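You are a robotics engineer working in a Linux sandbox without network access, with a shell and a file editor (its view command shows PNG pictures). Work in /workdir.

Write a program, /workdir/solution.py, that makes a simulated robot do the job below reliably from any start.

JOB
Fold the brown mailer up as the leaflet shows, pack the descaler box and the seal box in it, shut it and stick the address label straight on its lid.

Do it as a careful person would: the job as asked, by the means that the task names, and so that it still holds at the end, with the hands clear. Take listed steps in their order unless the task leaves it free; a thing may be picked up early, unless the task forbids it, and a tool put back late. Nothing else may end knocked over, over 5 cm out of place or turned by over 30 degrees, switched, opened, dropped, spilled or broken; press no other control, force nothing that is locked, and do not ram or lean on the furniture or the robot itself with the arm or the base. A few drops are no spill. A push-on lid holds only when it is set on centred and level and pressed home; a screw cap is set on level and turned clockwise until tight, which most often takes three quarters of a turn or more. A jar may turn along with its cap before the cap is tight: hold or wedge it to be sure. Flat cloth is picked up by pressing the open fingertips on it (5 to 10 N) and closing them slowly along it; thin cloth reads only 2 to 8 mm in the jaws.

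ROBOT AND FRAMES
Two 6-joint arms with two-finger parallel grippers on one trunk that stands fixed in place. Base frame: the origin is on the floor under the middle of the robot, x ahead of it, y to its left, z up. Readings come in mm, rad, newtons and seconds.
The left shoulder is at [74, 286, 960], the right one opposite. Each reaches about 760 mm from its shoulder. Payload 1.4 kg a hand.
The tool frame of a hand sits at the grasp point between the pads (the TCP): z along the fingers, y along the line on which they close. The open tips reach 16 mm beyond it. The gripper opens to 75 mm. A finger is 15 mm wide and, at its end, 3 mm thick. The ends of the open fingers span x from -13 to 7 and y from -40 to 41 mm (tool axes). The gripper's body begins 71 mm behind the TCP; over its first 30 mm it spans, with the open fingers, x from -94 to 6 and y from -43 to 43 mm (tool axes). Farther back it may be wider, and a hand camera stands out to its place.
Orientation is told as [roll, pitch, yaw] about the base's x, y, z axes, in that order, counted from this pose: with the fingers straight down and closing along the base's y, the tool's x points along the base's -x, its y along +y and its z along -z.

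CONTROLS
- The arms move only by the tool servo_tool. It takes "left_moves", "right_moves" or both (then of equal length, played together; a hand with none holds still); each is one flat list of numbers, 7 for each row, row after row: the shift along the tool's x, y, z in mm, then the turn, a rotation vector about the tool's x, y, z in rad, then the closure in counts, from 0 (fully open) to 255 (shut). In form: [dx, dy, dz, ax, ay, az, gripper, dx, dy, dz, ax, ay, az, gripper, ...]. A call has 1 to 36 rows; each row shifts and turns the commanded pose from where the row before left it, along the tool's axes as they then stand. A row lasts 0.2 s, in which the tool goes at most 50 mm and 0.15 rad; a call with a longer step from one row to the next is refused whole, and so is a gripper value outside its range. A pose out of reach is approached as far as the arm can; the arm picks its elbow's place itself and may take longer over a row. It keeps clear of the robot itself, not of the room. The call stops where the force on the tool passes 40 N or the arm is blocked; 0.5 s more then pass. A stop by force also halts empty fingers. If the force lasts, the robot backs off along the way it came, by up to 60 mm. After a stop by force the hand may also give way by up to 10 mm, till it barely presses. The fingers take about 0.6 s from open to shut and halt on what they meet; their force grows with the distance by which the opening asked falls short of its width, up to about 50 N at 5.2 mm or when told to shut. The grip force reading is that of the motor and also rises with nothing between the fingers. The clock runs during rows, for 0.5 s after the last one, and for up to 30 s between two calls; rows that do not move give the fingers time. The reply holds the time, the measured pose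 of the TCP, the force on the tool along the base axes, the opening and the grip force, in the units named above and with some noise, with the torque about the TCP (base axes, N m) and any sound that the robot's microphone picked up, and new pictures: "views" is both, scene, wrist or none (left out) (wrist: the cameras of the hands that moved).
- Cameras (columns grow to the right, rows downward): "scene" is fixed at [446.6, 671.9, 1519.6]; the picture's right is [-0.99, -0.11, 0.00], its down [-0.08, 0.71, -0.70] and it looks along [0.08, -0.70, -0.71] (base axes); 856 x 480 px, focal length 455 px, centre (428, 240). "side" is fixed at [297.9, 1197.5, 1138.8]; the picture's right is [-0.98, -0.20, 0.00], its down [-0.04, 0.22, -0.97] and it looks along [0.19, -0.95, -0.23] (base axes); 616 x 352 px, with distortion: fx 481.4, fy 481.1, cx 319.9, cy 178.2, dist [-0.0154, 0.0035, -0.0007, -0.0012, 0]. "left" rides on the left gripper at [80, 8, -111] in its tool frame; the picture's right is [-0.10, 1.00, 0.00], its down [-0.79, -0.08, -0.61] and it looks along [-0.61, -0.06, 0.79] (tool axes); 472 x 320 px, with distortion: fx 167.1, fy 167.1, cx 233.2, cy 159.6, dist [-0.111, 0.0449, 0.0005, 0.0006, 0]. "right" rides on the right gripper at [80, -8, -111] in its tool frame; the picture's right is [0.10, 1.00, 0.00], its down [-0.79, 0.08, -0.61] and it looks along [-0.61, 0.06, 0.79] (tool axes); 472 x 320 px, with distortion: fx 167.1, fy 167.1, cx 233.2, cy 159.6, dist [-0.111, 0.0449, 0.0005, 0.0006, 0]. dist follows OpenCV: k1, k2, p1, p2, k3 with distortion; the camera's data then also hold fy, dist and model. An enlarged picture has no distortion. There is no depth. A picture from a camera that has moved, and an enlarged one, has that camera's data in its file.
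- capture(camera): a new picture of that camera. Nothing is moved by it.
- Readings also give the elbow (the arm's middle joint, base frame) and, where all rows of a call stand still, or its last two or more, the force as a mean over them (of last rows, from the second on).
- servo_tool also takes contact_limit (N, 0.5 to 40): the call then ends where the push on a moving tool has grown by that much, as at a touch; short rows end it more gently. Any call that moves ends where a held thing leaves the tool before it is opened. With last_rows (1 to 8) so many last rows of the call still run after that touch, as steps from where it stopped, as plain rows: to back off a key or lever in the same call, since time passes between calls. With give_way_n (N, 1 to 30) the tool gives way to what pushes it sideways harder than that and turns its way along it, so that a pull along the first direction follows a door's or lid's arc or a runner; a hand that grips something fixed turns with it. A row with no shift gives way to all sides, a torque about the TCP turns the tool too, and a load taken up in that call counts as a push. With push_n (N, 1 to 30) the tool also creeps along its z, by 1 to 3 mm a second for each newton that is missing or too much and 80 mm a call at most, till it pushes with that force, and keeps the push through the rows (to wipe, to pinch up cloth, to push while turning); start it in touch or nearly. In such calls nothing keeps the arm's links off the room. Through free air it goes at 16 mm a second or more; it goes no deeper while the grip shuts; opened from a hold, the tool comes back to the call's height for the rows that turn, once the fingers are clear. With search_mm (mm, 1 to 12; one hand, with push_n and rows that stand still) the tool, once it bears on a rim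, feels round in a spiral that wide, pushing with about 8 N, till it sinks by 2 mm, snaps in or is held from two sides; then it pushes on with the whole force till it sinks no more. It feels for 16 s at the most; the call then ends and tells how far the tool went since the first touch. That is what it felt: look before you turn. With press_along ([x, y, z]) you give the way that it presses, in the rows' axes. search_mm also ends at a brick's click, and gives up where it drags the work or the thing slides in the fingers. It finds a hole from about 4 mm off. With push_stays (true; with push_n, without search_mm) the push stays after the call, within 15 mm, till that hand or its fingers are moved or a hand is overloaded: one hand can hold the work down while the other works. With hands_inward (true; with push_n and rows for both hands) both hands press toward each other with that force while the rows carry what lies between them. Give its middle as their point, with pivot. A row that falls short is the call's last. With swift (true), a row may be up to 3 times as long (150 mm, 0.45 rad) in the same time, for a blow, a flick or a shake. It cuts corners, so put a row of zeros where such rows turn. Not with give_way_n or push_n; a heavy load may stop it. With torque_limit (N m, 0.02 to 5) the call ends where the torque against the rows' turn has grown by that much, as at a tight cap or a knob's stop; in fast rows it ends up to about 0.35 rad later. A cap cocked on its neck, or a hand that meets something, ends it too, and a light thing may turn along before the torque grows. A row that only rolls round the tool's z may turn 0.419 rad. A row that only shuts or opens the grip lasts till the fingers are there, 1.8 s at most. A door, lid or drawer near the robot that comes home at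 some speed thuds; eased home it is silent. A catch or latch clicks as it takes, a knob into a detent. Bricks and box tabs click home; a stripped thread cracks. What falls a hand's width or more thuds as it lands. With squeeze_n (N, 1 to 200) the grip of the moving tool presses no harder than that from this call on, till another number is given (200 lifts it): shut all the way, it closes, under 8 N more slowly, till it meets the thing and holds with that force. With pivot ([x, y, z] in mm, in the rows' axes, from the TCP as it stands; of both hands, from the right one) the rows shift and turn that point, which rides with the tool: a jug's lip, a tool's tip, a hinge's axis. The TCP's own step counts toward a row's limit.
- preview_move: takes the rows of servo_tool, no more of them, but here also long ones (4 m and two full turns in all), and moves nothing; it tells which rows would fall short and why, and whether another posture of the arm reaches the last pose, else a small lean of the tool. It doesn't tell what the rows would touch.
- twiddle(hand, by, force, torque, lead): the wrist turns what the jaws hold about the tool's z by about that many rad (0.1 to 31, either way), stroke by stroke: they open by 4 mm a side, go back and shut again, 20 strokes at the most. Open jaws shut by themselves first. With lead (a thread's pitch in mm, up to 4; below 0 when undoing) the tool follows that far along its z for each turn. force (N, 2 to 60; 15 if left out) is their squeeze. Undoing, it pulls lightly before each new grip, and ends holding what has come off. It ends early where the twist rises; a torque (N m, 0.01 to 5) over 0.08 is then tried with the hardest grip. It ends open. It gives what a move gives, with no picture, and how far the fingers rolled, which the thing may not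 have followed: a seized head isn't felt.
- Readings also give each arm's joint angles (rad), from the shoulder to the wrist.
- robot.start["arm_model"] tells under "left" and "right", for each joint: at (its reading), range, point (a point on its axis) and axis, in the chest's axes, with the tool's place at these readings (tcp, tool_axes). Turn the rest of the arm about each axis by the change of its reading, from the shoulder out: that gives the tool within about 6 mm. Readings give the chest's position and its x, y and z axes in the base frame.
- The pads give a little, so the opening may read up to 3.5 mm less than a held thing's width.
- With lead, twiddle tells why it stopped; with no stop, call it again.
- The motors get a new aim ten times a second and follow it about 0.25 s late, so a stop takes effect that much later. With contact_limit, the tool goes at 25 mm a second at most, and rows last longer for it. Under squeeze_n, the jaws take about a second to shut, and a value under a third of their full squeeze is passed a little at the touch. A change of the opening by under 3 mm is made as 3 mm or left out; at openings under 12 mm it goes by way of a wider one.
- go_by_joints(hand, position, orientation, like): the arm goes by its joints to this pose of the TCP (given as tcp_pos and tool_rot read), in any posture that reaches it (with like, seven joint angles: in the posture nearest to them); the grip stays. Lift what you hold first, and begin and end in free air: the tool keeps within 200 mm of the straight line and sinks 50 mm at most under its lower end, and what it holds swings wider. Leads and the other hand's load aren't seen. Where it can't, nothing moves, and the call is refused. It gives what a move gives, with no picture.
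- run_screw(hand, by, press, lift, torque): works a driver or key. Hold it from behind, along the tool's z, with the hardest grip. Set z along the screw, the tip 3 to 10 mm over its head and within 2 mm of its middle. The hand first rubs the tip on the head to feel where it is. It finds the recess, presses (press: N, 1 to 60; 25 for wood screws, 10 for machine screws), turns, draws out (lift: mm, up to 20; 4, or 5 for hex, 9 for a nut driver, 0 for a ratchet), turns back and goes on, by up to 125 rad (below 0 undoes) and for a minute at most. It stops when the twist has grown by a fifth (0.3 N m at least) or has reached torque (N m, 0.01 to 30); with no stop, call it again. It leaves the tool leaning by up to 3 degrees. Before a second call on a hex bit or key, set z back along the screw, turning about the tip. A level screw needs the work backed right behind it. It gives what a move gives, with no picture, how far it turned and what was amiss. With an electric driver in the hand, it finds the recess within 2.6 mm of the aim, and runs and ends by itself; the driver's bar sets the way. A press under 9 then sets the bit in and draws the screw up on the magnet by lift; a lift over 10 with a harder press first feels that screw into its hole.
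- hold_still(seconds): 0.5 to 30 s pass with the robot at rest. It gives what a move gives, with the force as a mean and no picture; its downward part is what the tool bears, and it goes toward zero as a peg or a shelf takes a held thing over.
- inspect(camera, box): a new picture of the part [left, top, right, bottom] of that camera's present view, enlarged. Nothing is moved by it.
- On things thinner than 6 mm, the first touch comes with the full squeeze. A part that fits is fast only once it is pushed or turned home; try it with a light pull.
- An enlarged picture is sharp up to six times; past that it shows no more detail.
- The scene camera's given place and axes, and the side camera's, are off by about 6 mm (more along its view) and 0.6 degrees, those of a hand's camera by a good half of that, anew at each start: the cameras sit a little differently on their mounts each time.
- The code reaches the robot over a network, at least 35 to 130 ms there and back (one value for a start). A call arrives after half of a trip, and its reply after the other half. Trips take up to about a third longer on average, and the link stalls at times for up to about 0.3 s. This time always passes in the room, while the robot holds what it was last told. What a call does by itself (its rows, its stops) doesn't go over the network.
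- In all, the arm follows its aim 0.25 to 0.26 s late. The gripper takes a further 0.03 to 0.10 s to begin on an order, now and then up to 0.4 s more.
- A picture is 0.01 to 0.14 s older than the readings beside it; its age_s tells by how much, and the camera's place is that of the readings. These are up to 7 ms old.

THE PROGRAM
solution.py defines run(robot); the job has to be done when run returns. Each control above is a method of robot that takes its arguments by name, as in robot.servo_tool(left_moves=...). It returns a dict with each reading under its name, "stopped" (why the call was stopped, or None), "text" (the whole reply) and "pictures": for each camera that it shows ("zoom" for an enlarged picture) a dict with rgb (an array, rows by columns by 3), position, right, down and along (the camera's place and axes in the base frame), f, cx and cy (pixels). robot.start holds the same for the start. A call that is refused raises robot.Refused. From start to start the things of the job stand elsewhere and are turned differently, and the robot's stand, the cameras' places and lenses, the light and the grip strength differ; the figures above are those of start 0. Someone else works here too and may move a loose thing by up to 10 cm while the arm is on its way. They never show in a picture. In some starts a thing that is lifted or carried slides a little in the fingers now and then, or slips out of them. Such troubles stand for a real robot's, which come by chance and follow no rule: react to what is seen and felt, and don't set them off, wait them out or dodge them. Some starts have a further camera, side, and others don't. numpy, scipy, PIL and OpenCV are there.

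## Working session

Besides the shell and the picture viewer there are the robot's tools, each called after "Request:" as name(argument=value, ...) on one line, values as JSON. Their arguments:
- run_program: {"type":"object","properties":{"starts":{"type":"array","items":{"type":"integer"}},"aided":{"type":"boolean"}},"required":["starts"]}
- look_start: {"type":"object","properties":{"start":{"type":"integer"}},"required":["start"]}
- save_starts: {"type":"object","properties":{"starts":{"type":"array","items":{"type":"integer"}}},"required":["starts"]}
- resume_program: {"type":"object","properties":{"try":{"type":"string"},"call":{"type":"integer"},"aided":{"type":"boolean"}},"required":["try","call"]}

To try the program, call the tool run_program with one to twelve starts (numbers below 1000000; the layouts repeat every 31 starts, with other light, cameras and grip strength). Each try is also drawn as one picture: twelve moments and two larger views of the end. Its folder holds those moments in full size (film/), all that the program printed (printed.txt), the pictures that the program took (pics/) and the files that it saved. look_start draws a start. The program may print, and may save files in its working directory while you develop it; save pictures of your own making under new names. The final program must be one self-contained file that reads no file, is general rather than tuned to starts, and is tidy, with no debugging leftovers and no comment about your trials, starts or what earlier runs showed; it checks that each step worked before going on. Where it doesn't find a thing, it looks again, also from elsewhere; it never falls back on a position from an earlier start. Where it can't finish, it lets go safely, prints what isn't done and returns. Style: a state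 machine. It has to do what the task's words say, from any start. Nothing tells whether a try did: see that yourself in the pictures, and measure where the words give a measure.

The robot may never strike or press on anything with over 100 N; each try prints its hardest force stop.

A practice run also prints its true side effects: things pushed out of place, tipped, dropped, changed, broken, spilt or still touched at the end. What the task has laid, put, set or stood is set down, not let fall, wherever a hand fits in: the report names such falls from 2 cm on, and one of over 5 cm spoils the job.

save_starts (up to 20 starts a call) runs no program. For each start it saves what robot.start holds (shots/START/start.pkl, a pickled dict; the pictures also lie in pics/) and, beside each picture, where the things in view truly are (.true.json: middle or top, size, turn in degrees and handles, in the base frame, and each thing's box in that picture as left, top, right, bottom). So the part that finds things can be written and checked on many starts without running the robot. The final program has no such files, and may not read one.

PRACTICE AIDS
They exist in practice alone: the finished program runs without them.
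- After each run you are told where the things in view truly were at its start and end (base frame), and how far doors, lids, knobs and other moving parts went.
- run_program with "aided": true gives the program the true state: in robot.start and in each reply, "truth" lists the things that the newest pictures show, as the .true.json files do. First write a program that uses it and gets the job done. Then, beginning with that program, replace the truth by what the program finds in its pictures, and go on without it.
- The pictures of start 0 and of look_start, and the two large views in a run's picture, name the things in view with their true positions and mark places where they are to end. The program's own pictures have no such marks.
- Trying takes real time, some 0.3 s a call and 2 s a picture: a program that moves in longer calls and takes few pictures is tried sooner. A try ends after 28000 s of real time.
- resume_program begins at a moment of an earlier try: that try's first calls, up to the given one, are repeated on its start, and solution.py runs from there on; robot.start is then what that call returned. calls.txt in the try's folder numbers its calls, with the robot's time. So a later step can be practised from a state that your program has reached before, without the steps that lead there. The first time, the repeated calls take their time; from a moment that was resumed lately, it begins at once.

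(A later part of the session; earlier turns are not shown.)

```bash
cd /workdir && cat src/geometry.py src/arms.py
```

```text
import cv2
import numpy as np
from scipy.ndimage import gaussian_filter1d, map_coordinates
from scipy.optimize import least_squares
from scipy.spatial.transform import Rotation

# ---------------------------------------------------------------- geometry (mm, N; degrees where named so)

TABLE = 740.0
X, Y, Z = np.eye(3)


def vec(*values):
    return np.array(values, float)


def unit(v):
    return np.asarray(v, float) / np.linalg.norm(v)


def rotation(vector):
    return cv2.Rodrigues(np.array(vector, float))[0]


def rotation_vector(matrix):
    return Rotation.from_matrix(matrix).as_rotvec()


def about(axis, degrees):
    return rotation(unit(axis) * np.radians(degrees))


def polar(degrees):
    return np.cos(np.radians(degrees)), np.sin(np.radians(degrees))


def wrap(degrees, period=360.0):
    return (degrees + period / 2) % period - period / 2


def tool_axes(fingers, flat_side):
    """Axes of a hand whose fingers point one way and whose flat (camera) side faces another."""
    z = unit(fingers)
    x = unit(flat_side - z * (z @ flat_side))
    return np.column_stack([x, np.cross(z, x), z])


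class Frame:
    """A place on the table: an origin, turned about the vertical by yaw degrees."""

    def __init__(self, x, y, yaw, z=TABLE):
        self.origin, self.yaw, self.axes = vec(x, y, z), float(yaw), about(Z, yaw)

    def __call__(self, *point):
        return self.origin + np.asarray(point if len(point) == 3 else point[0], float) @ self.axes.T

    def local(self, point):
        return (point - self.origin) @ self.axes

    def moved(self, dx, dy, turn):
        return Frame(self.origin[0] + dx, self.origin[1] + dy, self.yaw + turn, self.origin[2])

    def raised(self, height, pivot=(0, 0, 0), turn=np.eye(3)):
        """This place lifted off the table, and tilted about one of its points by a turn in its own axes."""
        other = Frame(0, 0, self.yaw)
        other.origin, other.axes = self(pivot - turn @ pivot) + height * Z, self.axes @ turn
        return other


class Trouble(Exception):
    """A step did not go as it should."""
from geometry import *

# ---------------------------------------------------------------- the arms

SHOULDER = {"left": vec(60, 300, 960), "right": vec(60, -300, 960)}
UPPER_ARM, FOREARM, WRIST, HAND, HAND_OFFSET, ELBOW_BEND = 264.0, 252.3, 74.0, 166.5, 43.3, 0.2402
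JOINT_LOW = vec(-2.583, -1.536, 0.49, -1.536, 0.035, -2.059)
JOINT_HIGH = vec(2.583, 2.059, 3.054, 1.536, 3.107, 2.059)
SERVO_GIVE = 1e-3 / vec(80, 80, 80, 10, 10, 10)  # rad per N mm, seen in the readings
LINK_GIVE = 1e-3 * np.radians([0.05, 0.03, 0.02, 0.55, 0.8, 0.6])  # rad per N mm, not seen in them
JOINT_PLAY = np.radians([0.12, 0.03, 0, 0, 0.03, 0.05])
MOST_STRAIN = 96.0  # an aim much farther than this from the tool counts as a blocked arm
BLOCKED = 4.5  # N, more than the joints' friction explains
OPEN = 75.0
TIP = vec(0, 0, 16)


def arm_points(side, q):
    """Tool position and axes, and the shoulder, elbow and two wrist points, at these joint angles."""
    out = vec(np.cos(q[0]), np.sin(q[0]), 0)
    across = vec(-out[1], out[0], 0)

    def link(angle):
        return np.sin(angle) * out + np.cos(angle) * Z

    pitch = q[1] + q[2] + q[3]
    shoulder = SHOULDER[side] + 20 * out
    elbow = shoulder + UPPER_ARM * link(q[1])
    wrist = elbow + FOREARM * link(q[1] + q[2] - ELBOW_BEND)
    knuckle = wrist + WRIST * link(pitch)
    z = link(pitch) * np.sin(q[4]) - across * np.cos(q[4])
    y0 = link(pitch) * np.cos(q[4]) + across * np.sin(q[4])
    x0 = link(pitch + np.pi / 2)
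    x, y = x0 * np.cos(q[5]) + y0 * np.sin(q[5]), y0 * np.cos(q[5]) - x0 * np.sin(q[5])
    return knuckle + HAND * z + HAND_OFFSET * x, np.array([x, y, z]).T, (shoulder, elbow, wrist, knuckle)


def arm_joints(side, position, axes, straightest=0.0):
    """Joint angles that put the tool there; for a pose too far away the elbow is as straight as is allowed."""
    x, z = axes[:, 0], axes[:, 2]
    knuckle = position - HAND * z - HAND_OFFSET * x - SHOULDER[side]
    heading = np.arctan2(knuckle[1], knuckle[0])
    out = vec(np.cos(heading), np.sin(heading), 0)
    across = vec(-out[1], out[0], 0)
    pitch = np.arctan2(z @ out, z[2]) % (2 * np.pi)
    swing = np.arccos(np.clip(-z @ across, -1, 1))
    r, h = knuckle @ out - 20 - WRIST * np.sin(pitch), knuckle[2] - WRIST * np.cos(pitch)
    elbow = np.arccos(np.clip((r * r + h * h - UPPER_ARM**2 - FOREARM**2) / (2 * UPPER_ARM * FOREARM), -1, np.cos(straightest)))
    lift = np.arctan2(r, h) - np.arctan2(FOREARM * np.sin(elbow), UPPER_ARM + FOREARM * np.cos(elbow))
    x0 = np.cos(pitch) * out - np.sin(pitch) * Z
    y0 = (np.sin(pitch) * out + np.cos(pitch) * Z) * np.cos(swing) + across * np.sin(swing)
    return vec(heading, lift, elbow + ELBOW_BEND, pitch - lift - elbow - ELBOW_BEND, swing, np.arctan2(x @ y0, x @ x0))


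def joint_room(q):
    return min((q - JOINT_LOW).min(), (JOINT_HIGH - q).min())


def jacobian(side, q, at):
    """Motion (shift over turn) of a point of the tool for each joint."""
    position, axes, (shoulder, elbow, wrist, knuckle) = arm_points(side, q)
    across = vec(-np.sin(q[0]), np.cos(q[0]), 0)
    spin = np.array([Z, across, across, across, np.cross(knuckle - wrist, across) / WRIST, axes[:, 2]])
    levers = position + axes @ at - np.array([SHOULDER[side], shoulder, elbow, wrist, knuckle, knuckle])
    return np.vstack([np.cross(spin, levers).T, spin.T])


def sag(side, q):
    """How far the hand's weight bends the wrist."""
    return LINK_GIVE * vec(0, 0, 0, 1, 1, 0) * jacobian(side, q, vec(-30, 0, -120))[2] * -8.8


def arm_spheres(side, q, gap):
    """Rows of x, y, z, radius that cover an arm."""
    position, axes, (shoulder, elbow, wrist, knuckle) = arm_points(side, q)
    back = np.cross(knuckle - wrist, vec(-np.sin(q[0]), np.cos(q[0]), 0)) / WRIST
    rods = [(shoulder, elbow, 42, 7), (elbow, wrist, 40, 8), (wrist, knuckle, 34, 3),
            (knuckle + 25 * back, knuckle + 60 * back, 32, 2), (wrist + 25 * back, wrist + 55 * back, 28, 2)]
    hand = [((-43, 0, -180), (-43, 0, -100), 30, 4), ((0, 0, -118), (70, 0, -118), 12, 4), ((87, 0, -118),) * 2 + (22, 1)]
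    hand += [((-82, y, -78), (-8, y, -78), 17, 4) for y in (-28, 0, 28)]
    for s in (-1, 1):
        y = s * gap / 2
        hand += [((-88, y + s * 13, -58), (-6, y + s * 13, -58), 15, 5), ((-50, y + s * 9, -40), (-4, y + s * 9, -36), 12, 3),
                 ((-22, y + s * 6, -16), (-2, y + s * 6, -16), 10, 2), ((-6, y + s * 3, -2), (0, y + s, 10), 8, 2)]
    rods += [(position + axes @ a, position + axes @ b, r, n) for a, b, r, n in hand]
    return np.vstack([np.c_[np.linspace(a, b, n), np.full(n, r)] for a, b, r, n in rods])


def gap_between(a, b):
    return (np.linalg.norm(a[:, None, :3] - b[None, :, :3], axis=2) - a[:, None, 3] - b[None, :, 3]).min()


def gap_to_trunk(spheres):
    s = spheres[5:]
    return (np.hypot(np.maximum(s[:, 0] - 178, 0), np.maximum(abs(s[:, 2] - 850) - 50, 0)) - s[:, 3]).min()


class Goal:
    """Where a point of the tool is to be, how the tool is turned, its opening, and the force it exerts there."""

    def __init__(self, point, axes, gap=0.0, at=TIP, force=(0, 0, 0)):
        self.point, self.axes, self.gap = np.array(point, float), axes, float(gap)
        self.at, self.force = np.array(at, float), np.array(force, float)

    @property
    def position(self):
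        return self.point - self.axes @ self.at

    def but(self, **changes):
        return Goal(**{**vars(self), **changes})

    def shifted(self, shift, **changes):
        return self.but(point=self.point + shift, **changes)

    def held_at(self, at):
        return self.but(point=self.position + self.axes @ at, at=at)

    def turned(self, centre, turn, **changes):
        return self.but(point=centre + turn @ (self.point - centre), axes=turn @ self.axes).but(**changes)

    def carried(self, start, end, **changes):
        """This goal, moved along with a thing from one frame to another."""
        return self.but(point=end(start.local(self.point)), axes=end.axes @ start.axes.T @ self.axes, **changes)

    def toward(self, other, t):
        start = self.held_at(other.at)
        return other.but(point=start.point + t * (other.point - start.point), force=start.force + t * (other.force - start.force),
                         axes=start.axes @ rotation(t * rotation_vector(start.axes.T @ other.axes)))


class Arm:
    """One arm: its readings, its present aim, and how its true pose differs from the read one."""

    holding = False

    def __init__(self, side, reply):
        self.side = side
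        self.errors = np.zeros(17)  # joint zeros, shift and tilt of the shoulder, shift and turn of the camera
        self.read(reply)
        self.resync()

    def read(self, reply):
        axes = Rotation.from_euler("xyz", reply[self.side + "_tool_rot"]).as_matrix() * [-1, 1, -1]
        self.joints = arm_joints(self.side, vec(*reply[self.side + "_tcp_pos"]), axes)
        self.gap = reply[self.side + "_finger_gap"]
        self.wrench = np.r_[reply[self.side + "_contact_force"], 1000 * vec(*reply[self.side + "_ft_torque"])]

    def resync(self):
        """Takes the aim from the readings: it lies as far beyond the joints as it must to make the force that is read."""
        force = -self.wrench[:3] * (np.linalg.norm(self.wrench[:3]) > BLOCKED)
        self.aim, self.trim = self.joints + SERVO_GIVE * (force @ jacobian(self.side, self.joints, np.zeros(3))[:3]), np.zeros(6)
        self.goal = Goal(*self.pose(), gap=getattr(self, "goal", self).gap, at=np.zeros(3))

    def bent(self, joints):
        strain = self.aim - joints
        return joints + sag(self.side, joints) - strain * LINK_GIVE / SERVO_GIVE - JOINT_PLAY * np.tanh(strain / 0.003)

    def pose_at(self, bent, errors):
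        position, axes, _ = arm_points(self.side, bent + errors[:6])
        tilt, base = rotation([*errors[9:11], 0]), SHOULDER[self.side]
        return base + errors[6:9] + tilt @ (position - base), tilt @ axes

    def pose(self):
        return self.pose_at(self.bent(self.joints), self.errors)

    def point(self, at=TIP):
        position, axes = self.pose()
        return position + axes @ at

    def joints_for(self, goal):
        tilt, base = rotation([*self.errors[9:11], 0]), SHOULDER[self.side]
        q = arm_joints(self.side, base + (goal.position - base - self.errors[6:9]) @ tilt, tilt.T @ goal.axes, 0.29) - self.errors[:6]
        return q - sag(self.side, q)

    def aim_for(self, goal):
        q = self.joints_for(goal)
        lever = jacobian(self.side, q, goal.at)[:3]
        torques = goal.force @ lever
        strain = np.linalg.norm(lever @ (SERVO_GIVE * torques))
        aim = q + (SERVO_GIVE + LINK_GIVE) * torques * MOST_STRAIN / max(strain, MOST_STRAIN) + self.trim
        return np.clip(aim, JOINT_LOW + 0.01, JOINT_HIGH - 0.01)

    def goal_at(self, joints, **rest):
        return Goal(*self.pose_at(joints + sag(self.side, joints), self.errors), at=np.zeros(3), **rest)

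    def reaches(self, goal):
        """Whether the arm comes at least near to a goal."""
        joints = self.joints_for(goal)
        return joint_room(joints) > -0.15 and np.linalg.norm(self.goal_at(joints).position - goal.position) < 20

    def push(self):
        """The force that the tool exerts, reckoned from how far the joints stay behind their aim."""
        weight = 1 / vec(1, 1.5, 1.5, 0.25, 0.15, 0.15)
        lever = jacobian(self.side, self.joints, self.goal.at)[:3].T
        return np.linalg.lstsq(lever * weight[:, None], (self.aim - self.joints) / SERVO_GIVE * weight, rcond=None)[0]

    def miss(self, pressed=()):
        """Shift and turn from the true pose to the goal, without the shift along the directions pressed."""
        position, axes = self.pose()
        shift = self.goal.point - position - axes @ self.goal.at
        for direction in pressed:
            shift -= unit(direction) * (shift @ unit(direction))
        return np.r_[shift, rotation_vector(self.goal.axes @ axes.T)]

    def correct(self, pressed=(), gain=1.0):
        weight = vec(1, 1, 1, 150, 150, 150)
        motion = jacobian(self.side, self.joints, self.goal.at) * weight[:, None]
        change = np.linalg.solve(motion.T @ motion + 25.0**2 * np.eye(6), motion.T @ (weight * self.miss(pressed)))
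        limit = vec(0.04, 0.04, 0.05, 0.15, 0.15, 0.1)
        self.trim = np.clip(self.trim + gain * change, -limit, limit)


class Hands:
    """Moves both arms, in true coordinates."""

    def __init__(self, robot):
        self.robot, self.heard = robot, ""
        self.arms = {side: Arm(side, robot.start) for side in SHOULDER}

    def __getitem__(self, side):
        return self.arms[side]

    def take(self, reply):
        for arm in self.arms.values():
            arm.read(reply)
        self.heard += reply.get("heard") or ""
        return reply

    def move(self, speed=150.0, turn=35.0, dwell=0, options=None, **paths):
        """Each hand named goes straight from goal to goal; speed in mm and turn in degrees a second."""
        paths = {side: path if isinstance(path, list) else [path] for side, path in paths.items()}
        steps = {side: [] for side in paths}
        last = {side: self[side].goal for side in paths}
        for k in range(max(map(len, paths.values()))):
            goals = {side: path[min(k, len(path) - 1)] for side, path in paths.items()}
            seconds = 0.01
            for side, goal in goals.items():
                a, b = (arm_points(side, self[side].aim_for(g)) for g in (last[side], goal))
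                seconds = max(seconds, np.linalg.norm(a[0] - b[0]) / speed,
                              np.degrees(np.linalg.norm(rotation_vector(a[1].T @ b[1]))) / turn)
            count = int(np.ceil(seconds / 0.2))
            for side, goal in goals.items():
                steps[side] += [last[side].toward(goal, (i + 1) / count) for i in range(count)]
            last = goals
        self.play({side: goals + goals[-1:] * dwell for side, goals in steps.items()}, options or {})

    def play(self, steps, options, retries=2):
        rows = []
        aims = {side: self[side].aim for side in steps}
        for goals in (dict(zip(steps, row)) for row in zip(*steps.values())):
            targets = {side: self[side].aim_for(goal) for side, goal in goals.items()}
            legs = {}
            for side in steps:
                if not self[side].reaches(goals[side]):
                    raise Trouble(f"the {side} hand cannot reach {goals[side].point.round()}")
                (p0, r0, _), (p1, r1, _) = arm_points(side, aims[side]), arm_points(side, targets[side])
                legs[side] = (p1 - p0) @ r0, rotation_vector(r0.T @ r1)
            count = int(max(max(np.linalg.norm(shift) / 49, np.linalg.norm(turn) / 0.148) for shift, turn in legs.values())) + 1
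            for i in range(count):
                rows.append({side: ([*(shift @ rotation(turn * i / count) / count), *(turn / count),
                                     round(255 * (1 - np.clip(goals[side].gap / OPEN, 0, 1)))],
                                    aims[side] + (targets[side] - aims[side]) * (i + 1) / count, goals[side])
                             for side, (shift, turn) in legs.items()})
                rows[-1]["whole"] = i == count - 1
            aims = targets
        while rows:
            size = max(i for i, row in enumerate(rows[:36]) if row["whole"]) + 1
            batch, rows = rows[:size], rows[size:]
            moves = {side + "_moves": [float(v) for row in batch for v in row[side][0]] for side in steps}
            reply = self.take(self.robot.servo_tool(views="none", **moves, **options))
            for side in steps:
                _, self[side].aim, self[side].goal = batch[-1][side]
            short = [key for key in reply if "out of reach" in key]
            if reply["stopped"] or short:
                idle = {side: (arm.goal, arm.trim) for side, arm in self.arms.items() if side not in steps and reply["stopped"]}
                for side in [*steps, *idle]:
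                    self[side].resync()
                for side, (goal, self[side].trim) in idle.items():
                    self.move(speed=80, **{side: goal})
                if "left the tool" in (reply["stopped"] or "") and not any(self[side].holding for side in steps) and retries:
                    return self.play({side: goals[-2:] for side, goals in steps.items()}, options, retries - 1)
                raise Trouble(f"a move was cut short: {reply['stopped'] or reply[short[0]]}")

    def settle(self, side, pressed=(), within=0.7, tries=4):
        """Corrects the aim until the hand is at its goal, other than along the directions it presses."""
        arm = self[side]
        for _ in range(tries):
            miss, trim = arm.miss(pressed), arm.trim
            if np.linalg.norm(miss[:3]) < within and np.linalg.norm(miss[3:]) < 0.02:
                break
            arm.correct(pressed)
            self.move(dwell=1, **{side: arm.goal})
            if (arm.push() - arm.goal.force) @ unit(miss[:3]) > BLOCKED:
                arm.trim = trim
                self.move(**{side: arm.goal})
                break

    def track(self, side, goals, pressed=(), speed=60.0):
        """Follows the goals one by one, correcting the aim on the way."""
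        for goal in goals:
            self.move(speed=speed, **{side: goal})
            self[side].correct(pressed(goal) if callable(pressed) else pressed, gain=0.6)

    def press(self, dwell=1, **forces):
        """Each hand named exerts a force from where it now is."""
        for side in forces:
            self[side].trim = np.zeros(6)
        self.move(speed=80, dwell=dwell, **{side: self[side].goal.but(point=self[side].point(self[side].goal.at), force=force) for side, force in forces.items()})

    def wait(self, seconds=0.5):
        self.take(self.robot.hold_still(seconds=seconds))
```

```bash
cd /workdir && cat src/job.py
```

```text
from skills import *

# ---------------------------------------------------------------- the job

TURNING_SPOT = vec(395, 280, TABLE)
WALL_SPOT = Frame(410, 235, 10)
HOLD_DOWN = 18.0
EAR_KNOTS = (-36, 40, 100, 150)
EAR_STROKES = {  # where a right ear is touched; at each knot, the fingers' lean along u and v and where their flat side faces
    "back": ((141, 96), ((-54, 20, 276), (-47, 25, 268), (-46, 42, 233), (-54, 55, 214))),
    "front": ((136, -98), ((-46, 3, 249), (-46, 12, 249), (-46, 45, 249), (-62, 30, 249))),
}
WING_STROKE = (  # the angles of a right wing and of the lid, which gives; the fingers' lean along u and v; where their flat side faces
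    (-5, 0, -54, 20, 276), (45, 10, -52, 30, 260), (100, 0, -50, 48, 228), (140, -12, -44, 52, 222), (172, -25, -40, 50, 222))
ROLL = (  # the inner and the outer fingertip, and the force, each outward and upward
    ((180, 88), (207, 72), (0, 0)), ((150, 105), (187, 77), (-1, 0)), ((105, 120), (150, 73), (-1.5, 0)),
    ((63, 108), (116, 55), (-2, -1.5)), ((45, 85), (99, 40), (-2, -3)), ((42, 64), (99, 38), (-1, -2.5)),
    ((48, 40), (99, 30), (-1, -2)), ((54, 20), (99, 20), (-1, -2)), ((56, 8), (99, 9), (-1, -2)))


class Job(Skills):
    def find_blank(self):
        self.park("left", "right")
        place, score = find_blank(self.eyes.scene_view().camera)
        if score < 0.45:
            raise Trouble("the flat mailer was not found")
        self.mailer = Mailer(place)

    def slide_blank(self, target):
        self.pin("left", self.mailer.place(0, 0, CARD), tool_axes(-Z, -X), force=6)
        self.drag("left", target)
        self.lift_off("left")

    def turn_blank(self, yaw, spot, way):
        """The right hand pins the middle of the floor and the left one pushes a spot of the blank's edge round it."""
        hands, place = self.hands, self.mailer.place
        outward = unit((place.origin - SHOULDER["right"]) * [1, 1, 0])
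        self.pin("right", place(0, 0, CARD), tool_axes(1.1 * outward - Z, np.cross(outward, Z)), force=6)

        def on_edge(frame, off=0.0, force=0.0):
            point, push = frame(spot - off * way), frame.axes @ way
            away = (point - SHOULDER["left"]) * [1, 1, 0]
            axes = tool_axes(unit(away) * np.clip((np.linalg.norm(away) - 380) / 350, 0, 1) - Z, -away)
            goal = touching(point, axes, -Z, force=3)
            return goal.shifted(-push * (push @ axes @ (touching(point, axes, push).at - goal.at)), force=goal.force + force * push)

        self.pin("left", on_edge(place, 10).point, on_edge(place, 10).axes, force=3)
        frames = [Frame(*place.origin[:2], angle) for angle in np.linspace(place.yaw, yaw, 2 + int(abs(yaw - place.yaw) / 8))]
        hands.move(speed=80, left=[on_edge(frame, force=3) for frame in frames])
        hands.settle("left", pressed=[Z], within=3)
        self.show("turned", "left", "right")
        self.lift_off("left")
        self.lift_off("right")
        self.mailer.place = frames[-1]

    def place_blank(self):
        if self.mailer.place.yaw < -60:
            self.turn_blank(-48, vec(-205, 57, 0), -V)
            self.look(drift=20)
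        self.turn_blank(WALL_SPOT.yaw, vec(83, 265, 0), -U)
        self.look(drift=20)
        self.park("right")
        self.slide_blank(WALL_SPOT.origin)
        self.look(drift=20)

    def wall_pusher(self, panel, across, radius, lean, gap=0.0):
        """The goals in which a fingertip pushes a wall over; its lean and its distance from the crease go by the angle."""
        def pushing(angle, force=0.0, off=0.0):
            spot = across, PANELS[panel][2][1] * (HALF_DEPTH + radius(angle))
            goal = self.pushing(panel, spot, self.mailer.place.axes @ lean(angle), angle, gap, off, -Z if gap else None)
            return goal.but(force=force * unit(goal.force)) if force else goal

        return pushing

    def crush(self, wall, degrees, **forces):
        """Presses a folded-over wall down till the left fingertip shows that it has come to an angle."""
        arm, (_, hinge, outward, _) = self.hands["left"], PANELS[wall]
        for share in (0.55, 0.8, 0.95) + (1,) * 12:
            try:
                self.hands.press(dwell=2, **{**forces, "left": share * forces["left"]})
            except Trouble:
                forces["left"] = 0.9 * forces["left"]
            tip = self.mailer.place.local(arm.point(arm.goal.at)) - vec(*hinge, CARD)
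            angle = np.degrees(np.arctan2(tip[2], tip @ outward))
            self.show(f"press {share} {tip.round()} {angle:.0f}", *forces)
            if angle > degrees - 2:
                return
        raise Trouble(f"the {wall} wall's crease did not give")

    def raise_back_wall(self):
        hands, place = self.hands, self.mailer.place
        self.swing("left", Goal(place(0, FLAP_EDGE, 90), place.axes @ leaning(0, -5, -U), OPEN))
        self.pin("right", place(0, 2, CARD), place.axes @ leaning(36, 28, -U), force=11)
        hands.move(right=hands["right"].goal.but(force=place.axes @ vec(0, 1.5, -11)))
        self.scoop("left", "back", (0, FLAP_EDGE), place.axes @ leaning(0, -5, -U), 44, 4.5, curl=0.04)
        self.mailer.angles.update(lid=12)
        self.look({"flap": 10, "lid": 15, "back": 5})
        place = self.mailer.place

        def wedge(radius, degrees, askew, lean, force=(0, 0, 0)):
            along, up = polar(degrees)
            return Goal(place(0, HALF_DEPTH + radius * along, radius * up), place.axes @ about(Z, askew) @ leaning(0, -lean, -U), force=place.axes @ force)

        hands.move(left=[wedge(280, 30, 20, 20), wedge(265, 6, 25, 42), wedge(255, 2, 25, 45), wedge(205, 3, 22, 50),
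                         wedge(185, 20, 18, 52), wedge(165, 48, 10, 55)])
        hands.move(speed=100, left=[wedge(110, 38, 5, 58), wedge(82, 12, 0, 58)])
        hands.settle("left", within=2)
        hands.move(speed=60, left=[wedge(70, 3, 0, 58, (0, 0, -1)), wedge(50, 3, 0, 58, (0, -2, -1))])
        pushing = self.wall_pusher("back", 0, lambda angle: np.interp(angle, (100, 130), (52, 60)),
                                   lambda angle: leaning(0, -np.interp(angle, (110, 135, 150), (58, 46, 22)), -U))
        for angle, force in ((20, 4), (45, 4), (75, 4), (100, 5), (120, 7), (135, 9)):
            hands.track("left", [pushing(angle, force)])
            self.show(f"push {angle}", "left")
        hands.press(left=place.axes @ vec(0, -2.5, -9))
        self.lift_off("right", place.axes @ vec(-20, -130, 70))
        self.park("right")
        self.show("unpinned", "left")
        hands.move(left=hands["left"].goal.but(axes=pushing(150).axes))
        self.crush("back", 163, left=place.axes @ vec(0, -7.5, -30))
        hands.move(speed=100, left=[pushing(150, 10), pushing(135, 3)] + [pushing(angle, off=2) for angle in (115, 90, 70)])
        self.lift_off("left", place.axes @ vec(0, 75, 0))
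        self.mailer.angles.update({"back": 88, "lid": -15, "left back ear": -30, "right back ear": -30})
        self.mailer.place = place.moved(*-15 * place.axes[:2, 1], 0)
        self.look({"back": 15, "lid": 20, "flap": 10, "left back ear": 20, "right back ear": 20}, 15)

    def raise_front_wall(self):
        hands, place = self.hands, self.mailer.place
        axes, flap = place.axes, self.mailer.poses()["flap"][0]
        grip = self.mailer.gripping("flap", (0, 268), 0.5 * U, 50)
        self.swing("left", grip.shifted(75 * flap[:, 1]))
        hands.settle("left", within=2)
        hands.move(left=grip)
        self.close_on("left", grip, squeeze=25)
        shift = vec(0, 295 - place.origin[1], 0)
        self.mailer.place = place = place.moved(*shift[:2], 0)
        down = grip.shifted(shift, gap=0)
        hands.move(speed=80, left=[grip.shifted(10 * Z, gap=0), down.turned(place(-120, 0, 0), about(axes[:, 1], -10)).shifted(6 * Z)])
        hands.settle("left", within=3)
        self.show("lifted", "left")

        def wedge(v):
            return touching(place(-24, v, 1), axes @ leaning(8, 58, -U), -Z, OPEN)

        self.swing("right", wedge(-145).shifted(70 * Z))
        hands.move(right=wedge(-142).shifted(2 * Z))
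        hands.settle("right", within=2)
        hands.move(speed=60, right=wedge(-102).but(force=axes @ vec(0, 1, -1)))
        self.show("under", "right")
        hands.move(speed=60, left=down)
        hands["left"].holding = False
        hands.move(dwell=3, left=down.but(gap=50))
        hands.move(left=down.shifted(70 * flap[:, 1], gap=50))
        self.look({"front": 10, "back": 5, "lid": 5}, 15)
        place = self.mailer.place
        self.pin("left", place(28, 13, CARD), place.axes @ leaning(0, 4, -U), force=18, above=150)
        self.show("pinned", "left", "right")

        lifting = self.wall_pusher("front", -24, lambda angle: 50, lambda angle: leaning(np.interp(angle, (40, 120), (8, 32)), 58, -U), OPEN)
        for angle in (25, 45, 65, 85, 102):
            hands.track("right", [lifting(angle, 3.6 + angle / 60)])
            self.show(f"lift {angle}", "right")
        pushing = self.wall_pusher("front", -24, lambda angle: 53,
                                   lambda angle: leaning(np.interp(angle, (40, 120), (8, 32)), np.interp(angle, (70, 130), (58, 45)), -U))
        back = -45 * pushing(50).axes[:, 2]
        hands["right"].trim = np.zeros(6)
        hands.move(right=[lifting(75, 2), lifting(50, off=3), lifting(50, off=3).shifted(back)])
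        hands.move(dwell=2, right=pushing(50, off=3).shifted(back))
        hands.move(right=pushing(50, off=6))
        hands.settle("right", within=2)
        self.show("again", "right")
        for angle, force in ((70, 2), (90, 4), (110, 5.5), (130, 6.5), (140, 9)):
            hands.track("right", [pushing(angle, force)])
            self.show(f"push {angle}", "right")
        hands.press(right=place.axes @ vec(0, 2, -9))
        self.lift_off("left", 60 * Z)
        pressing = self.wall_pusher("front", 40, lambda angle: 57, lambda angle: leaning(0, 0, -U))
        hands.move(left=pressing(137, off=10))
        hands.settle("left", within=1.5)
        hands.move(speed=60, left=pressing(139).but(force=-5 * Z))
        self.crush("front", 158, left=place.axes @ vec(0, 5, -25), right=place.axes @ vec(0, 2, -9))
        hands.move(speed=100, left=[pressing(150, 6), pressing(135, off=10)], right=[pushing(150), pushing(136).but(force=place.axes @ vec(0, 1, -5))])
        hands.move(left=pressing(135, off=10).shifted(120 * Z + 30 * place.axes[:, 1]))
        hands.move(speed=80, right=[pushing(angle, off=2) for angle in (130, 110, 90, 75)])
        self.lift_off("right", place.axes @ vec(-20, -30, 90))
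        self.mailer.angles.update({"front": 85, "left front ear": -10, "right front ear": -10})
        self.look({"front": 15, "back": 10, "lid": 10, "left front ear": 15, "right front ear": 15}, 15)

    def close_on(self, side, goal, least=1.2, squeeze=40):
        self.hands.move(dwell=5, options={"squeeze_n": squeeze}, **{side: goal.but(gap=0)})
        if self.hands[side].gap < least:
            raise Trouble(f"the {side} hand closed on nothing")
        self.hands[side].holding = True

    def grip_wall(self, side, panel, spot, skew):
        """Takes a standing wall between the fingers, which come down along it."""
        hands, goal = self.hands, self.mailer.gripping(panel, spot, skew, 36)
        up = self.mailer.poses()[panel][0] @ PANELS[panel][2]
        self.swing(side, goal.shifted(85 * up))
        hands.move(speed=100, **{side: goal.shifted(48 * up)})
        hands.settle(side, within=1.5)
        hands.move(speed=80, **{side: goal})
        hands.settle(side, within=1.5)
        self.close_on(side, goal)

    def bend(self, side, panel, degrees):
        """Folds the panel that a hand holds to an angle."""
        goal, (_, hinge, outward, _) = self.hands[side].goal, PANELS[panel]
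        centre, crease = self.mailer.point(panel, *hinge), self.mailer.poses()[panel][0] @ np.cross(outward, Z)
        self.hands.move(speed=60, **{side: [goal.turned(centre, about(crease, (degrees - self.mailer.angles[panel]) * t)) for t in (0.5, 1)]})
        self.mailer.angles[panel] = degrees

    def carry(self, side, target, lift=5.0, helped=False):
        """The hand that holds the mailer lifts it a little and sets it down in another place; the other may go along."""
        hands, place = self.hands, self.mailer.place
        goals = {side: hands[side].goal.but(force=(0, 0, 0))}
        if helped:
            goals[OTHER[side]] = hands[OTHER[side]].goal
        shift, turn = target.origin - place.origin, target.yaw - place.yaw
        places = [place.moved(*shift[:2] * t, turn * t).raised(lift) for t in np.linspace(0, 1, 2 + int(abs(turn) / 15))]
        self.mailer.place = target
        hands.move(speed=100, turn=30, **{hand: [goal.carried(place, there) for there in places] for hand, goal in goals.items()})
        hands.settle(side, within=1.5)
        goals[side] = goals[side].but(force=-HOLD_DOWN * Z)
        hands.move(speed=40, **{hand: goal.carried(place, target) for hand, goal in goals.items()})
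        self.show("set down", side)

    def fold_ear(self, side, wall, most=150):
        """Sweeps an ear round with the closed fingertips, so far that it springs back to about square."""
        hands, s, ear = self.hands, SIGN[side], f"{side} {wall} ear"
        (u, v), leans = EAR_STROKES[wall]

        def pushing(angle, off=0.0):
            along_u, along_v, facing = (np.interp(angle, EAR_KNOTS, values) for values in zip(*leans))
            axes = self.mailer.place.axes @ leaning(s * along_u, along_v, vec(*polar(facing), 0) * [s, 1, 1])
            return self.pushing(ear, (s * u, v - (angle - 60) / 20 * (wall == "back")), axes, angle, off=off)

        self.follow()
        start = self.mailer.angles[ear]
        ready = pushing(start, 14)
        self.swing(side, ready.shifted(-70 * ready.axes[:, 2] + 15 * Z))
        hands.move(speed=100, **{side: ready.shifted(-35 * ready.axes[:, 2])})
        hands.settle(side, within=2)
        hands.move(speed=100, **{side: ready})
        self.show("ready", side)
        for angles in np.array_split(np.linspace(start, most, 14), 5):
            self.follow()
            hands.move(speed=70, **{side: [pushing(angle) for angle in angles]})
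            hands[side].correct(gain=0.5)
            self.show(f"ear {angles[-1]:.0f}", side)
        hands.settle(side, within=1.5, tries=2)
        self.show("most", side)
        hands.move(speed=80, **{side: [pushing(angle, 2) for angle in (most - 15, 105, 85)]})
        self.lift_off(side, -70 * hands[side].goal.axes[:, 2])
        self.mailer.angles[ear] = 0.54 * most

    def raise_side(self, side, target=None):
        """Scoops up a side's inner wall, grips it, and draws the outer wall up by it while the mailer slides to the target."""
        hands, holder, s = self.hands, OTHER[side], SIGN[side]
        self.follow()
        down, place, skew, inner = hands[holder].goal, self.mailer.place, 0.65 * V, f"{side} inner"

        def folded(outer, rolled):
            return self.mailer.folded({f"{side} outer": outer, f"{side} rim": rolled / 2, inner: rolled / 2})

        outward, axes = s * place.axes[:, 0], folded(8, 54).gripping(inner, (0, 0), skew).axes

        def on_edge(angle, gap, off=0.0):
            along, up = polar(angle)
            force = min(1.6, angle / 15) * (along * Z - up * outward) - 1.5 * along * (along * outward + up * Z)
            return Goal(place(s * (164 + (66 + off) * along), -8, 14 - 4 * up + 66 * up), axes, gap,
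                        vec(0, np.sign(axes[:, 1] @ outward) * gap / 2, 6), 0 * Z if off else force)

        self.swing(side, on_edge(0, 60, 14).shifted(60 * Z))
        rolled = self.mailer.angles[f"{holder} outer"] > 45
        lifted = place.raised(8, vec(-s * (HALF_WIDTH if rolled else SIDE_EDGE), 0, 0), about(V, -(2.2 if rolled else 1.5) * s))
        hands.move(speed=80, **{side: on_edge(0, 60, 14), holder: down.carried(place, lifted, force=Z)})
        hands.settle(side, within=2)
        self.show("beside", side, holder)
        hands.move(speed=40, **{side: [on_edge(0, 60), on_edge(14, 60)]})
        self.show("on edge", side, holder)
        hands.move(speed=60, **{side: on_edge(30, 60), holder: down})
        for angle, gap in ((30, 60), (45, 50), (60, 40), (68, 30)):
            hands.track(side, [on_edge(angle, gap)])
            self.show(f"scooped {angle}", side, holder)

        def pulling(outer, rolled, gap=0.0, force=0.0):
            state = folded(outer, rolled)
            return state.gripping(inner, (214 * s, -8), skew, gap).but(force=force * state.poses()[f"{side} outer"][0][:, 2])

        self.follow()
        hands.track(side, [pulling(5, 57, 26)])
        hands.settle(side, within=2)
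        self.show("round", side)
        self.close_on(side, pulling(5, 57))
        self.show("gripped", side)
        hands[side].trim = np.zeros(6)
        hands.move(speed=60, **{side: [pulling(20, 48, force=1.5), pulling(35, 38, force=2)]})
        self.show("pulled", side, holder)
        if target:
            self.carry(holder, target, helped=True)
            self.show("carried", side, holder)
        for outer, rolled in ((55, 25), (75, 12), (88, 2), (96, -4)):
            self.follow()
            hands.move(speed=60, **{side: pulling(outer, rolled, force=1.5 + outer / 60)})
            turn = folded(outer, rolled).poses()[f"{side} outer"][0]
            hands[side].correct([turn[:, 0], turn[:, 1]], gain=0.6)
            self.show(f"outer {outer}", side, holder)
        hands[side].trim = np.zeros(6)
        hands.move(speed=80, **{side: [pulling(75, 12, force=1), pulling(55, 25)]})
        hands[side].holding = False
        hands.move(dwell=2, **{side: pulling(55, 25, 40)})
        hands.move(**{side: pulling(55, 25, 40).shifted(50 * Z)})
        self.mailer = folded(48, 22)

    def straddling(self, side, inner, outer, force=(0, 0)):
        """The goal with the fingers across a side wall; each tip, and the force, is given outward and upward."""
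        s, place = SIGN[side], self.mailer.place
        span = np.subtract(outer, inner)
        axes = place.axes @ about(V, s * np.degrees(np.arctan2(-span[1], span[0]))) @ leaning(0, 33, -V)
        gap = np.linalg.norm(span)
        at = TIP - Y * gap / 2 * np.sign(axes[:, 1] @ place.axes[:, 0] * s)
        return Goal(place(s * inner[0], 4, inner[1]), axes, gap, at, place.axes @ vec(s * force[0], 0, force[1]))

    def roll_side(self, side):
        """One finger holds the outer wall up while the other rolls the inner wall over and down; a pinch drives its tabs home."""
        hands, outward = self.hands, SIGN[side] * self.mailer.place.axes[:, 0]
        hands.heard = ""
        start = self.straddling(side, (205, 80), (232, 67))
        self.swing(side, start.shifted(60 * Z))
        hands.move(**{side: start})
        hands.settle(side, within=2)
        for inner, outer, force in ROLL:
            hands.track(side, [self.straddling(side, inner, outer, force)], pressed=[outward] if outer[0] < 100 else ())
            self.show(f"roll {inner}", side)
        hands.settle(side, pressed=[outward], within=1.5, tries=2)
        self.show("low", side)
        for inner in (65, 74, 82):
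            hands.move(speed=40, dwell=1, options={"squeeze_n": 30}, **{side: self.straddling(side, (inner, 8), (99, 8 + (99 - inner) / 20), (-1, -1))})
            self.show(f"close {inner}", side)
        hands.move(dwell=5, **{side: self.straddling(side, (94, 8), (95, 8.03)).but(gap=0)})
        self.show("pinched", side, OTHER[side])
        place, tip = self.mailer.place, hands[side].point()
        self.mailer.place = place.moved(*(place.local(tip)[0] - SIGN[side] * 95.3) * place.axes[:2, 0], 0)
        self.note_hold(*self.held[:2])
        self.seat_tabs(side)
        self.mailer.angles.update({f"{side} {part}": 90 for part in ("outer", "rim", "inner", "front ear", "back ear")})

    def seat_tabs(self, side):
        """The palm presses on the rim, and the fingertips pinch the wall's foot and ease off, till the tabs click into their slots."""
        hands, place = self.hands, self.mailer.place
        seat = Goal(place(SIGN[side] * 94.5, 28, 10), place.axes @ leaning(0, 45, -V), 15)
        hands.move(dwell=2, **{side: hands[side].goal.but(gap=15, force=(0, 0, 0))})
        hands.move(speed=60, **{side: seat.shifted(10 * Z)})
        hands.settle(side, within=1.5, tries=2)
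        self.show("over", side)
        for force in (6, 10, 14):
            for gap in (15, 0, 13):
                hands.move(speed=60, dwell=5, options={"squeeze_n": 15}, **{side: seat.but(gap=gap, force=-force * Z)})
                self.show(f"palm {force} {gap} {place.local(hands[side].point()).round()}", side)
                if hands.heard.count("click") >= 2:
                    return self.let_go(side, 30, 60 * Z)
        raise Trouble(f"the {side} tabs did not click")

    def hold_side(self, side):
        """Takes a rolled wall between the fingers and presses it on the table."""
        hands, place, s = self.hands, self.mailer.place, SIGN[side]
        grip = Goal(place(s * 95, -10, 25), place.axes @ leaning(0, 36, -V), 34)
        hands.move(dwell=2, **{side: grip.shifted(58 * Z)})
        hands.settle(side, within=1.5)
        hands.move(speed=80, **{side: grip})
        hands.settle(side, within=1.5)
        self.close_on(side, grip)
        self.note_hold(side, vec(s * 95, 0, 0))

    def let_go(self, side, gap=36, way=70 * Z):
        arm = self.hands[side]
        free = Goal(*arm.pose(), 0, np.zeros(3))
        arm.trim, arm.holding = np.zeros(6), False
        self.hands.move(speed=80, **{side: free})
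        self.hands.move(dwell=2, **{side: free.but(gap=gap)})
        self.hands.move(**{side: free.shifted(way, gap=gap)})

    def crease(self, side, holding, states, rest):
        """Takes a free panel between the fingers, bends it through the states, and lets it go where it rests."""
        hands, grip = self.hands, holding(self.mailer, 0.0).but(gap=40, force=(0, 0, 0))
        self.swing(side, grip.shifted(-75 * grip.axes[:, 2]))
        hands.move(**{side: grip.shifted(-40 * grip.axes[:, 2])})
        hands.settle(side, within=2)
        hands.move(speed=80, **{side: grip})
        hands.settle(side, within=2, tries=2)
        self.close_on(side, grip)
        self.show("gripped", side)
        for share, state in enumerate(states, 1):
            hands.track(side, [holding(self.mailer.folded(state), share / len(states))])
            self.show(f"bend {list(state.values())}", side, OTHER[side])
        hands[side].trim = np.zeros(6)
        half = {name: (rest[name] + states[-1][name]) / 2 for name in rest}
        hands.move(speed=80, **{side: [holding(self.mailer.folded(state), share).but(force=(0, 0, 0)) for state, share in ((half, 0.8), (rest, 0.6))]})
        self.mailer.angles.update(rest)
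        self.let_go(side, 34, -70 * hands[side].goal.axes[:, 2])

    def crease_wing(self, side):
        s, wing = SIGN[side], f"{side} wing"

        def holding(state, share):
            return state.gripping(wing, (s * 131, 207), -0.7 * V, flat_side=-V)

        self.follow()
        self.crease(side, holding, [{wing: angle} for angle in (30, 60, 88, 110)], {wing: 55})

    def pinch(self, side, panel, spot, slope, most=168.0):
        """One finger sweeps a creased wing or flap over while the other goes behind the lid; closing folds it nearly flat."""
        hands, s, start = self.hands, SIGN[side], self.mailer.angles[panel]
        _, hinge, outward, _ = PANELS[panel]
        radius = np.subtract(spot, hinge) @ outward[:2]

        def pinching(angle, off=0.0):
            lid = self.mailer.poses()["lid"][0]
            gap = radius * polar(max(angle, 90))[1] + np.interp(angle, (105, 145, most), (16, 3, 0))
            goal = self.pushing(panel, spot, lid @ tool_axes(-s * U - slope * V, s * U), angle, gap, off, lid[:, 2])
            return goal.but(force=np.interp(angle, (125, most), (1.2, 0.4)) * np.linalg.norm(goal.force) * lid @ -outward)

        self.follow()
        ready = pinching(start, 14)
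        self.swing(side, ready.shifted(-70 * ready.axes[:, 2]))
        hands.move(**{side: ready.shifted(-30 * ready.axes[:, 2])})
        hands.settle(side, within=2)
        hands.move(speed=80, **{side: ready})
        for angle in (start + 15, 90, 108, 125, 140, 154):
            self.follow()
            hands.track(side, [pinching(angle)])
            self.show(f"sweep {angle:.0f}", side, OTHER[side])
        self.follow()
        hands.move(dwell=3, **{side: pinching(most)})
        self.show(f"pinched {hands[side].gap}", side, OTHER[side])
        hands[side].trim = np.zeros(6)
        clear = pinching(most).held_at(np.zeros(3)).shifted(26 * self.mailer.poses()["lid"][0][:, 2], gap=OPEN, force=(0, 0, 0))
        hands.move(speed=80, **{side: [pinching(145), pinching(125), clear]})
        hands.move(**{side: clear.shifted(-110 * clear.axes[:, 2])})
        self.mailer.angles[panel] = 0.54 * most

    def pinch_wing(self, side):
        self.pinch(side, f"{side} wing", (SIGN[side] * (WING_HINGE + 42), 207), 0.58)

    def pinch_flap(self, side):
        self.pinch(side, "flap", (0, FLAP_HINGE + 38), 0.8)

    def lean_lid(self):
        """The underside of the fingers bears on the lid's top edge and draws it forward, so that the wings enter."""
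        hands, place = self.hands, self.mailer.place

        def bearing(angle, off=0.0):
            state, axes = self.mailer.folded({"lid": angle}), place.axes @ leaning(0, max(48, angle), -V)
            lid = state.poses()["lid"][0]
            return Goal(state.point("lid", 0, FLAP_HINGE + 1.5, 0) - off * axes[:, 0], axes, 40, vec(7, 0, -2),
                        0 * Z if off else 1.3 * lid[:, 2] - 2.5 * lid[:, 1])

        start = self.mailer.angles["lid"]
        self.swing("left", bearing(start, 50))
        hands.move(left=bearing(start, 12))
        hands.settle("left", within=2)
        for angles in np.array_split(np.linspace(start, 56, 12), 4):
            hands.move(speed=60, left=[bearing(angle) for angle in angles])
            self.show(f"lean {angles[-1]:.0f}", "left")
        hands.move(speed=80, left=[bearing(45).but(force=(0, 0, 0)), bearing(30, 5), bearing(25, 50)])
        self.mailer.angles["lid"] = 30

    def tuck_lid(self):
        """One finger leads the lid down while the other holds the flap in, till the flap is inside the front wall."""
        hands, place = self.hands, self.mailer.place

        def straddling(lid, lean, gap, force=0.0, off=0.0):
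            state, axes = self.mailer.folded({"lid": lid}), place.axes @ leaning(0, lean, -U)
            at = TIP + Y * gap / 2 * np.sign(axes[:, 1] @ place.axes[:, 1])
            return Goal(state.point("lid", 0, FLAP_HINGE - 38, -off), axes, gap, at, force * state.poses()["lid"][0][:, 2])

        start = self.mailer.angles["lid"]
        ready = straddling(start, 15, OPEN, off=5)
        self.swing("left", ready.shifted(70 * Z))
        hands.move(left=ready.shifted(35 * Z))
        hands.settle("left", within=2)
        hands.move(speed=80, left=ready)
        for lid, lean, gap, force in ((40, 12, OPEN, 0.5), (50, 10, 62, 1), (52, 17, 50, 1), (53, 23, 40, 1), (60, 30, 40, 1.3), (67, 37, 40, 1.5)):
            hands.track("left", [straddling(lid, lean, gap, force)], speed=40)
            self.show(f"tuck {lid} {gap}", "left")
        self.snap(half=130)
        hands.heard = ""
        hands.move(speed=40, left=[straddling(70, 15, 44, 2), straddling(73, 12, OPEN, 2), straddling(82, 12, OPEN, 2.5)])
        self.show("lowered", "left")
        for force in (4, 8, 12):
            hands.move(speed=40, dwell=2, left=straddling(90, 12, OPEN, force))
            self.show(f"pressed {force}", "left")
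        self.lift_off("left", 110 * Z)
        self.mailer.angles.update(lid=90, flap=90)

    def crease_flap(self, side):
        def holding(state, share):
            goal = state.gripping("flap", (0, 288), -SIGN[side] * np.tan(np.radians(62 - 10 * share)) * U)
            return goal.but(force=-2 * state.poses()["lid"][0][:, 2])

        self.follow()
        states = [{"lid": lid, "flap": flap} for lid, flap in ((-18, 35), (-32, 70), (-40, 96), (-44, 116))]
        self.crease(side, holding, states, {"lid": -15, "flap": 55})

    def form_tray(self):
        self.lift_off("left", 30 * Z)
        self.park("right")
        self.grip_wall("left", "front", (-62, -101), 0.43 * U)
        self.bend("left", "front", 90)
        self.note_hold("left", vec(-62, -61.5, 0))
        self.mark("G")
        self.carry("left", Frame(385, 285, -86))
        self.look({"back": 5, "lid": 5}, 8)
        self.fold_ear("right", "back")
        self.fold_ear("right", "front")
        self.mark("E")
        self.carry("left", Frame(400, 335, -86))
        self.look({}, 8)
        self.raise_side("right", Frame(395, 238, -78))
        self.look({"right outer": 10, "right rim": 10, "back": 5}, 8)
        self.mark("H")
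        self.roll_side("right")
        self.mark("R")
        self.look({"lid": 5}, 8)
        self.hold_side("right")
        self.let_go("left", way=self.mailer.place.axes @ vec(-35, 0, 70))
        self.carry("right", Frame(410, 225, -84))
        self.look({"left front ear": 15, "left back ear": 15, "back": 5, "lid": 5}, 8)
        self.mark("G2")
        self.fold_ear("left", "back")
        self.fold_ear("left", "front")
        self.mark("E2")
        self.raise_side("left")
        self.look({"left outer": 10, "left rim": 10, "back": 5}, 8)
        self.mark("H2")
        self.roll_side("left")
        self.lift_off("left", 100 * Z)
        self.park("left")
        self.look({"lid": 5}, 8)
        self.mark("P")
```

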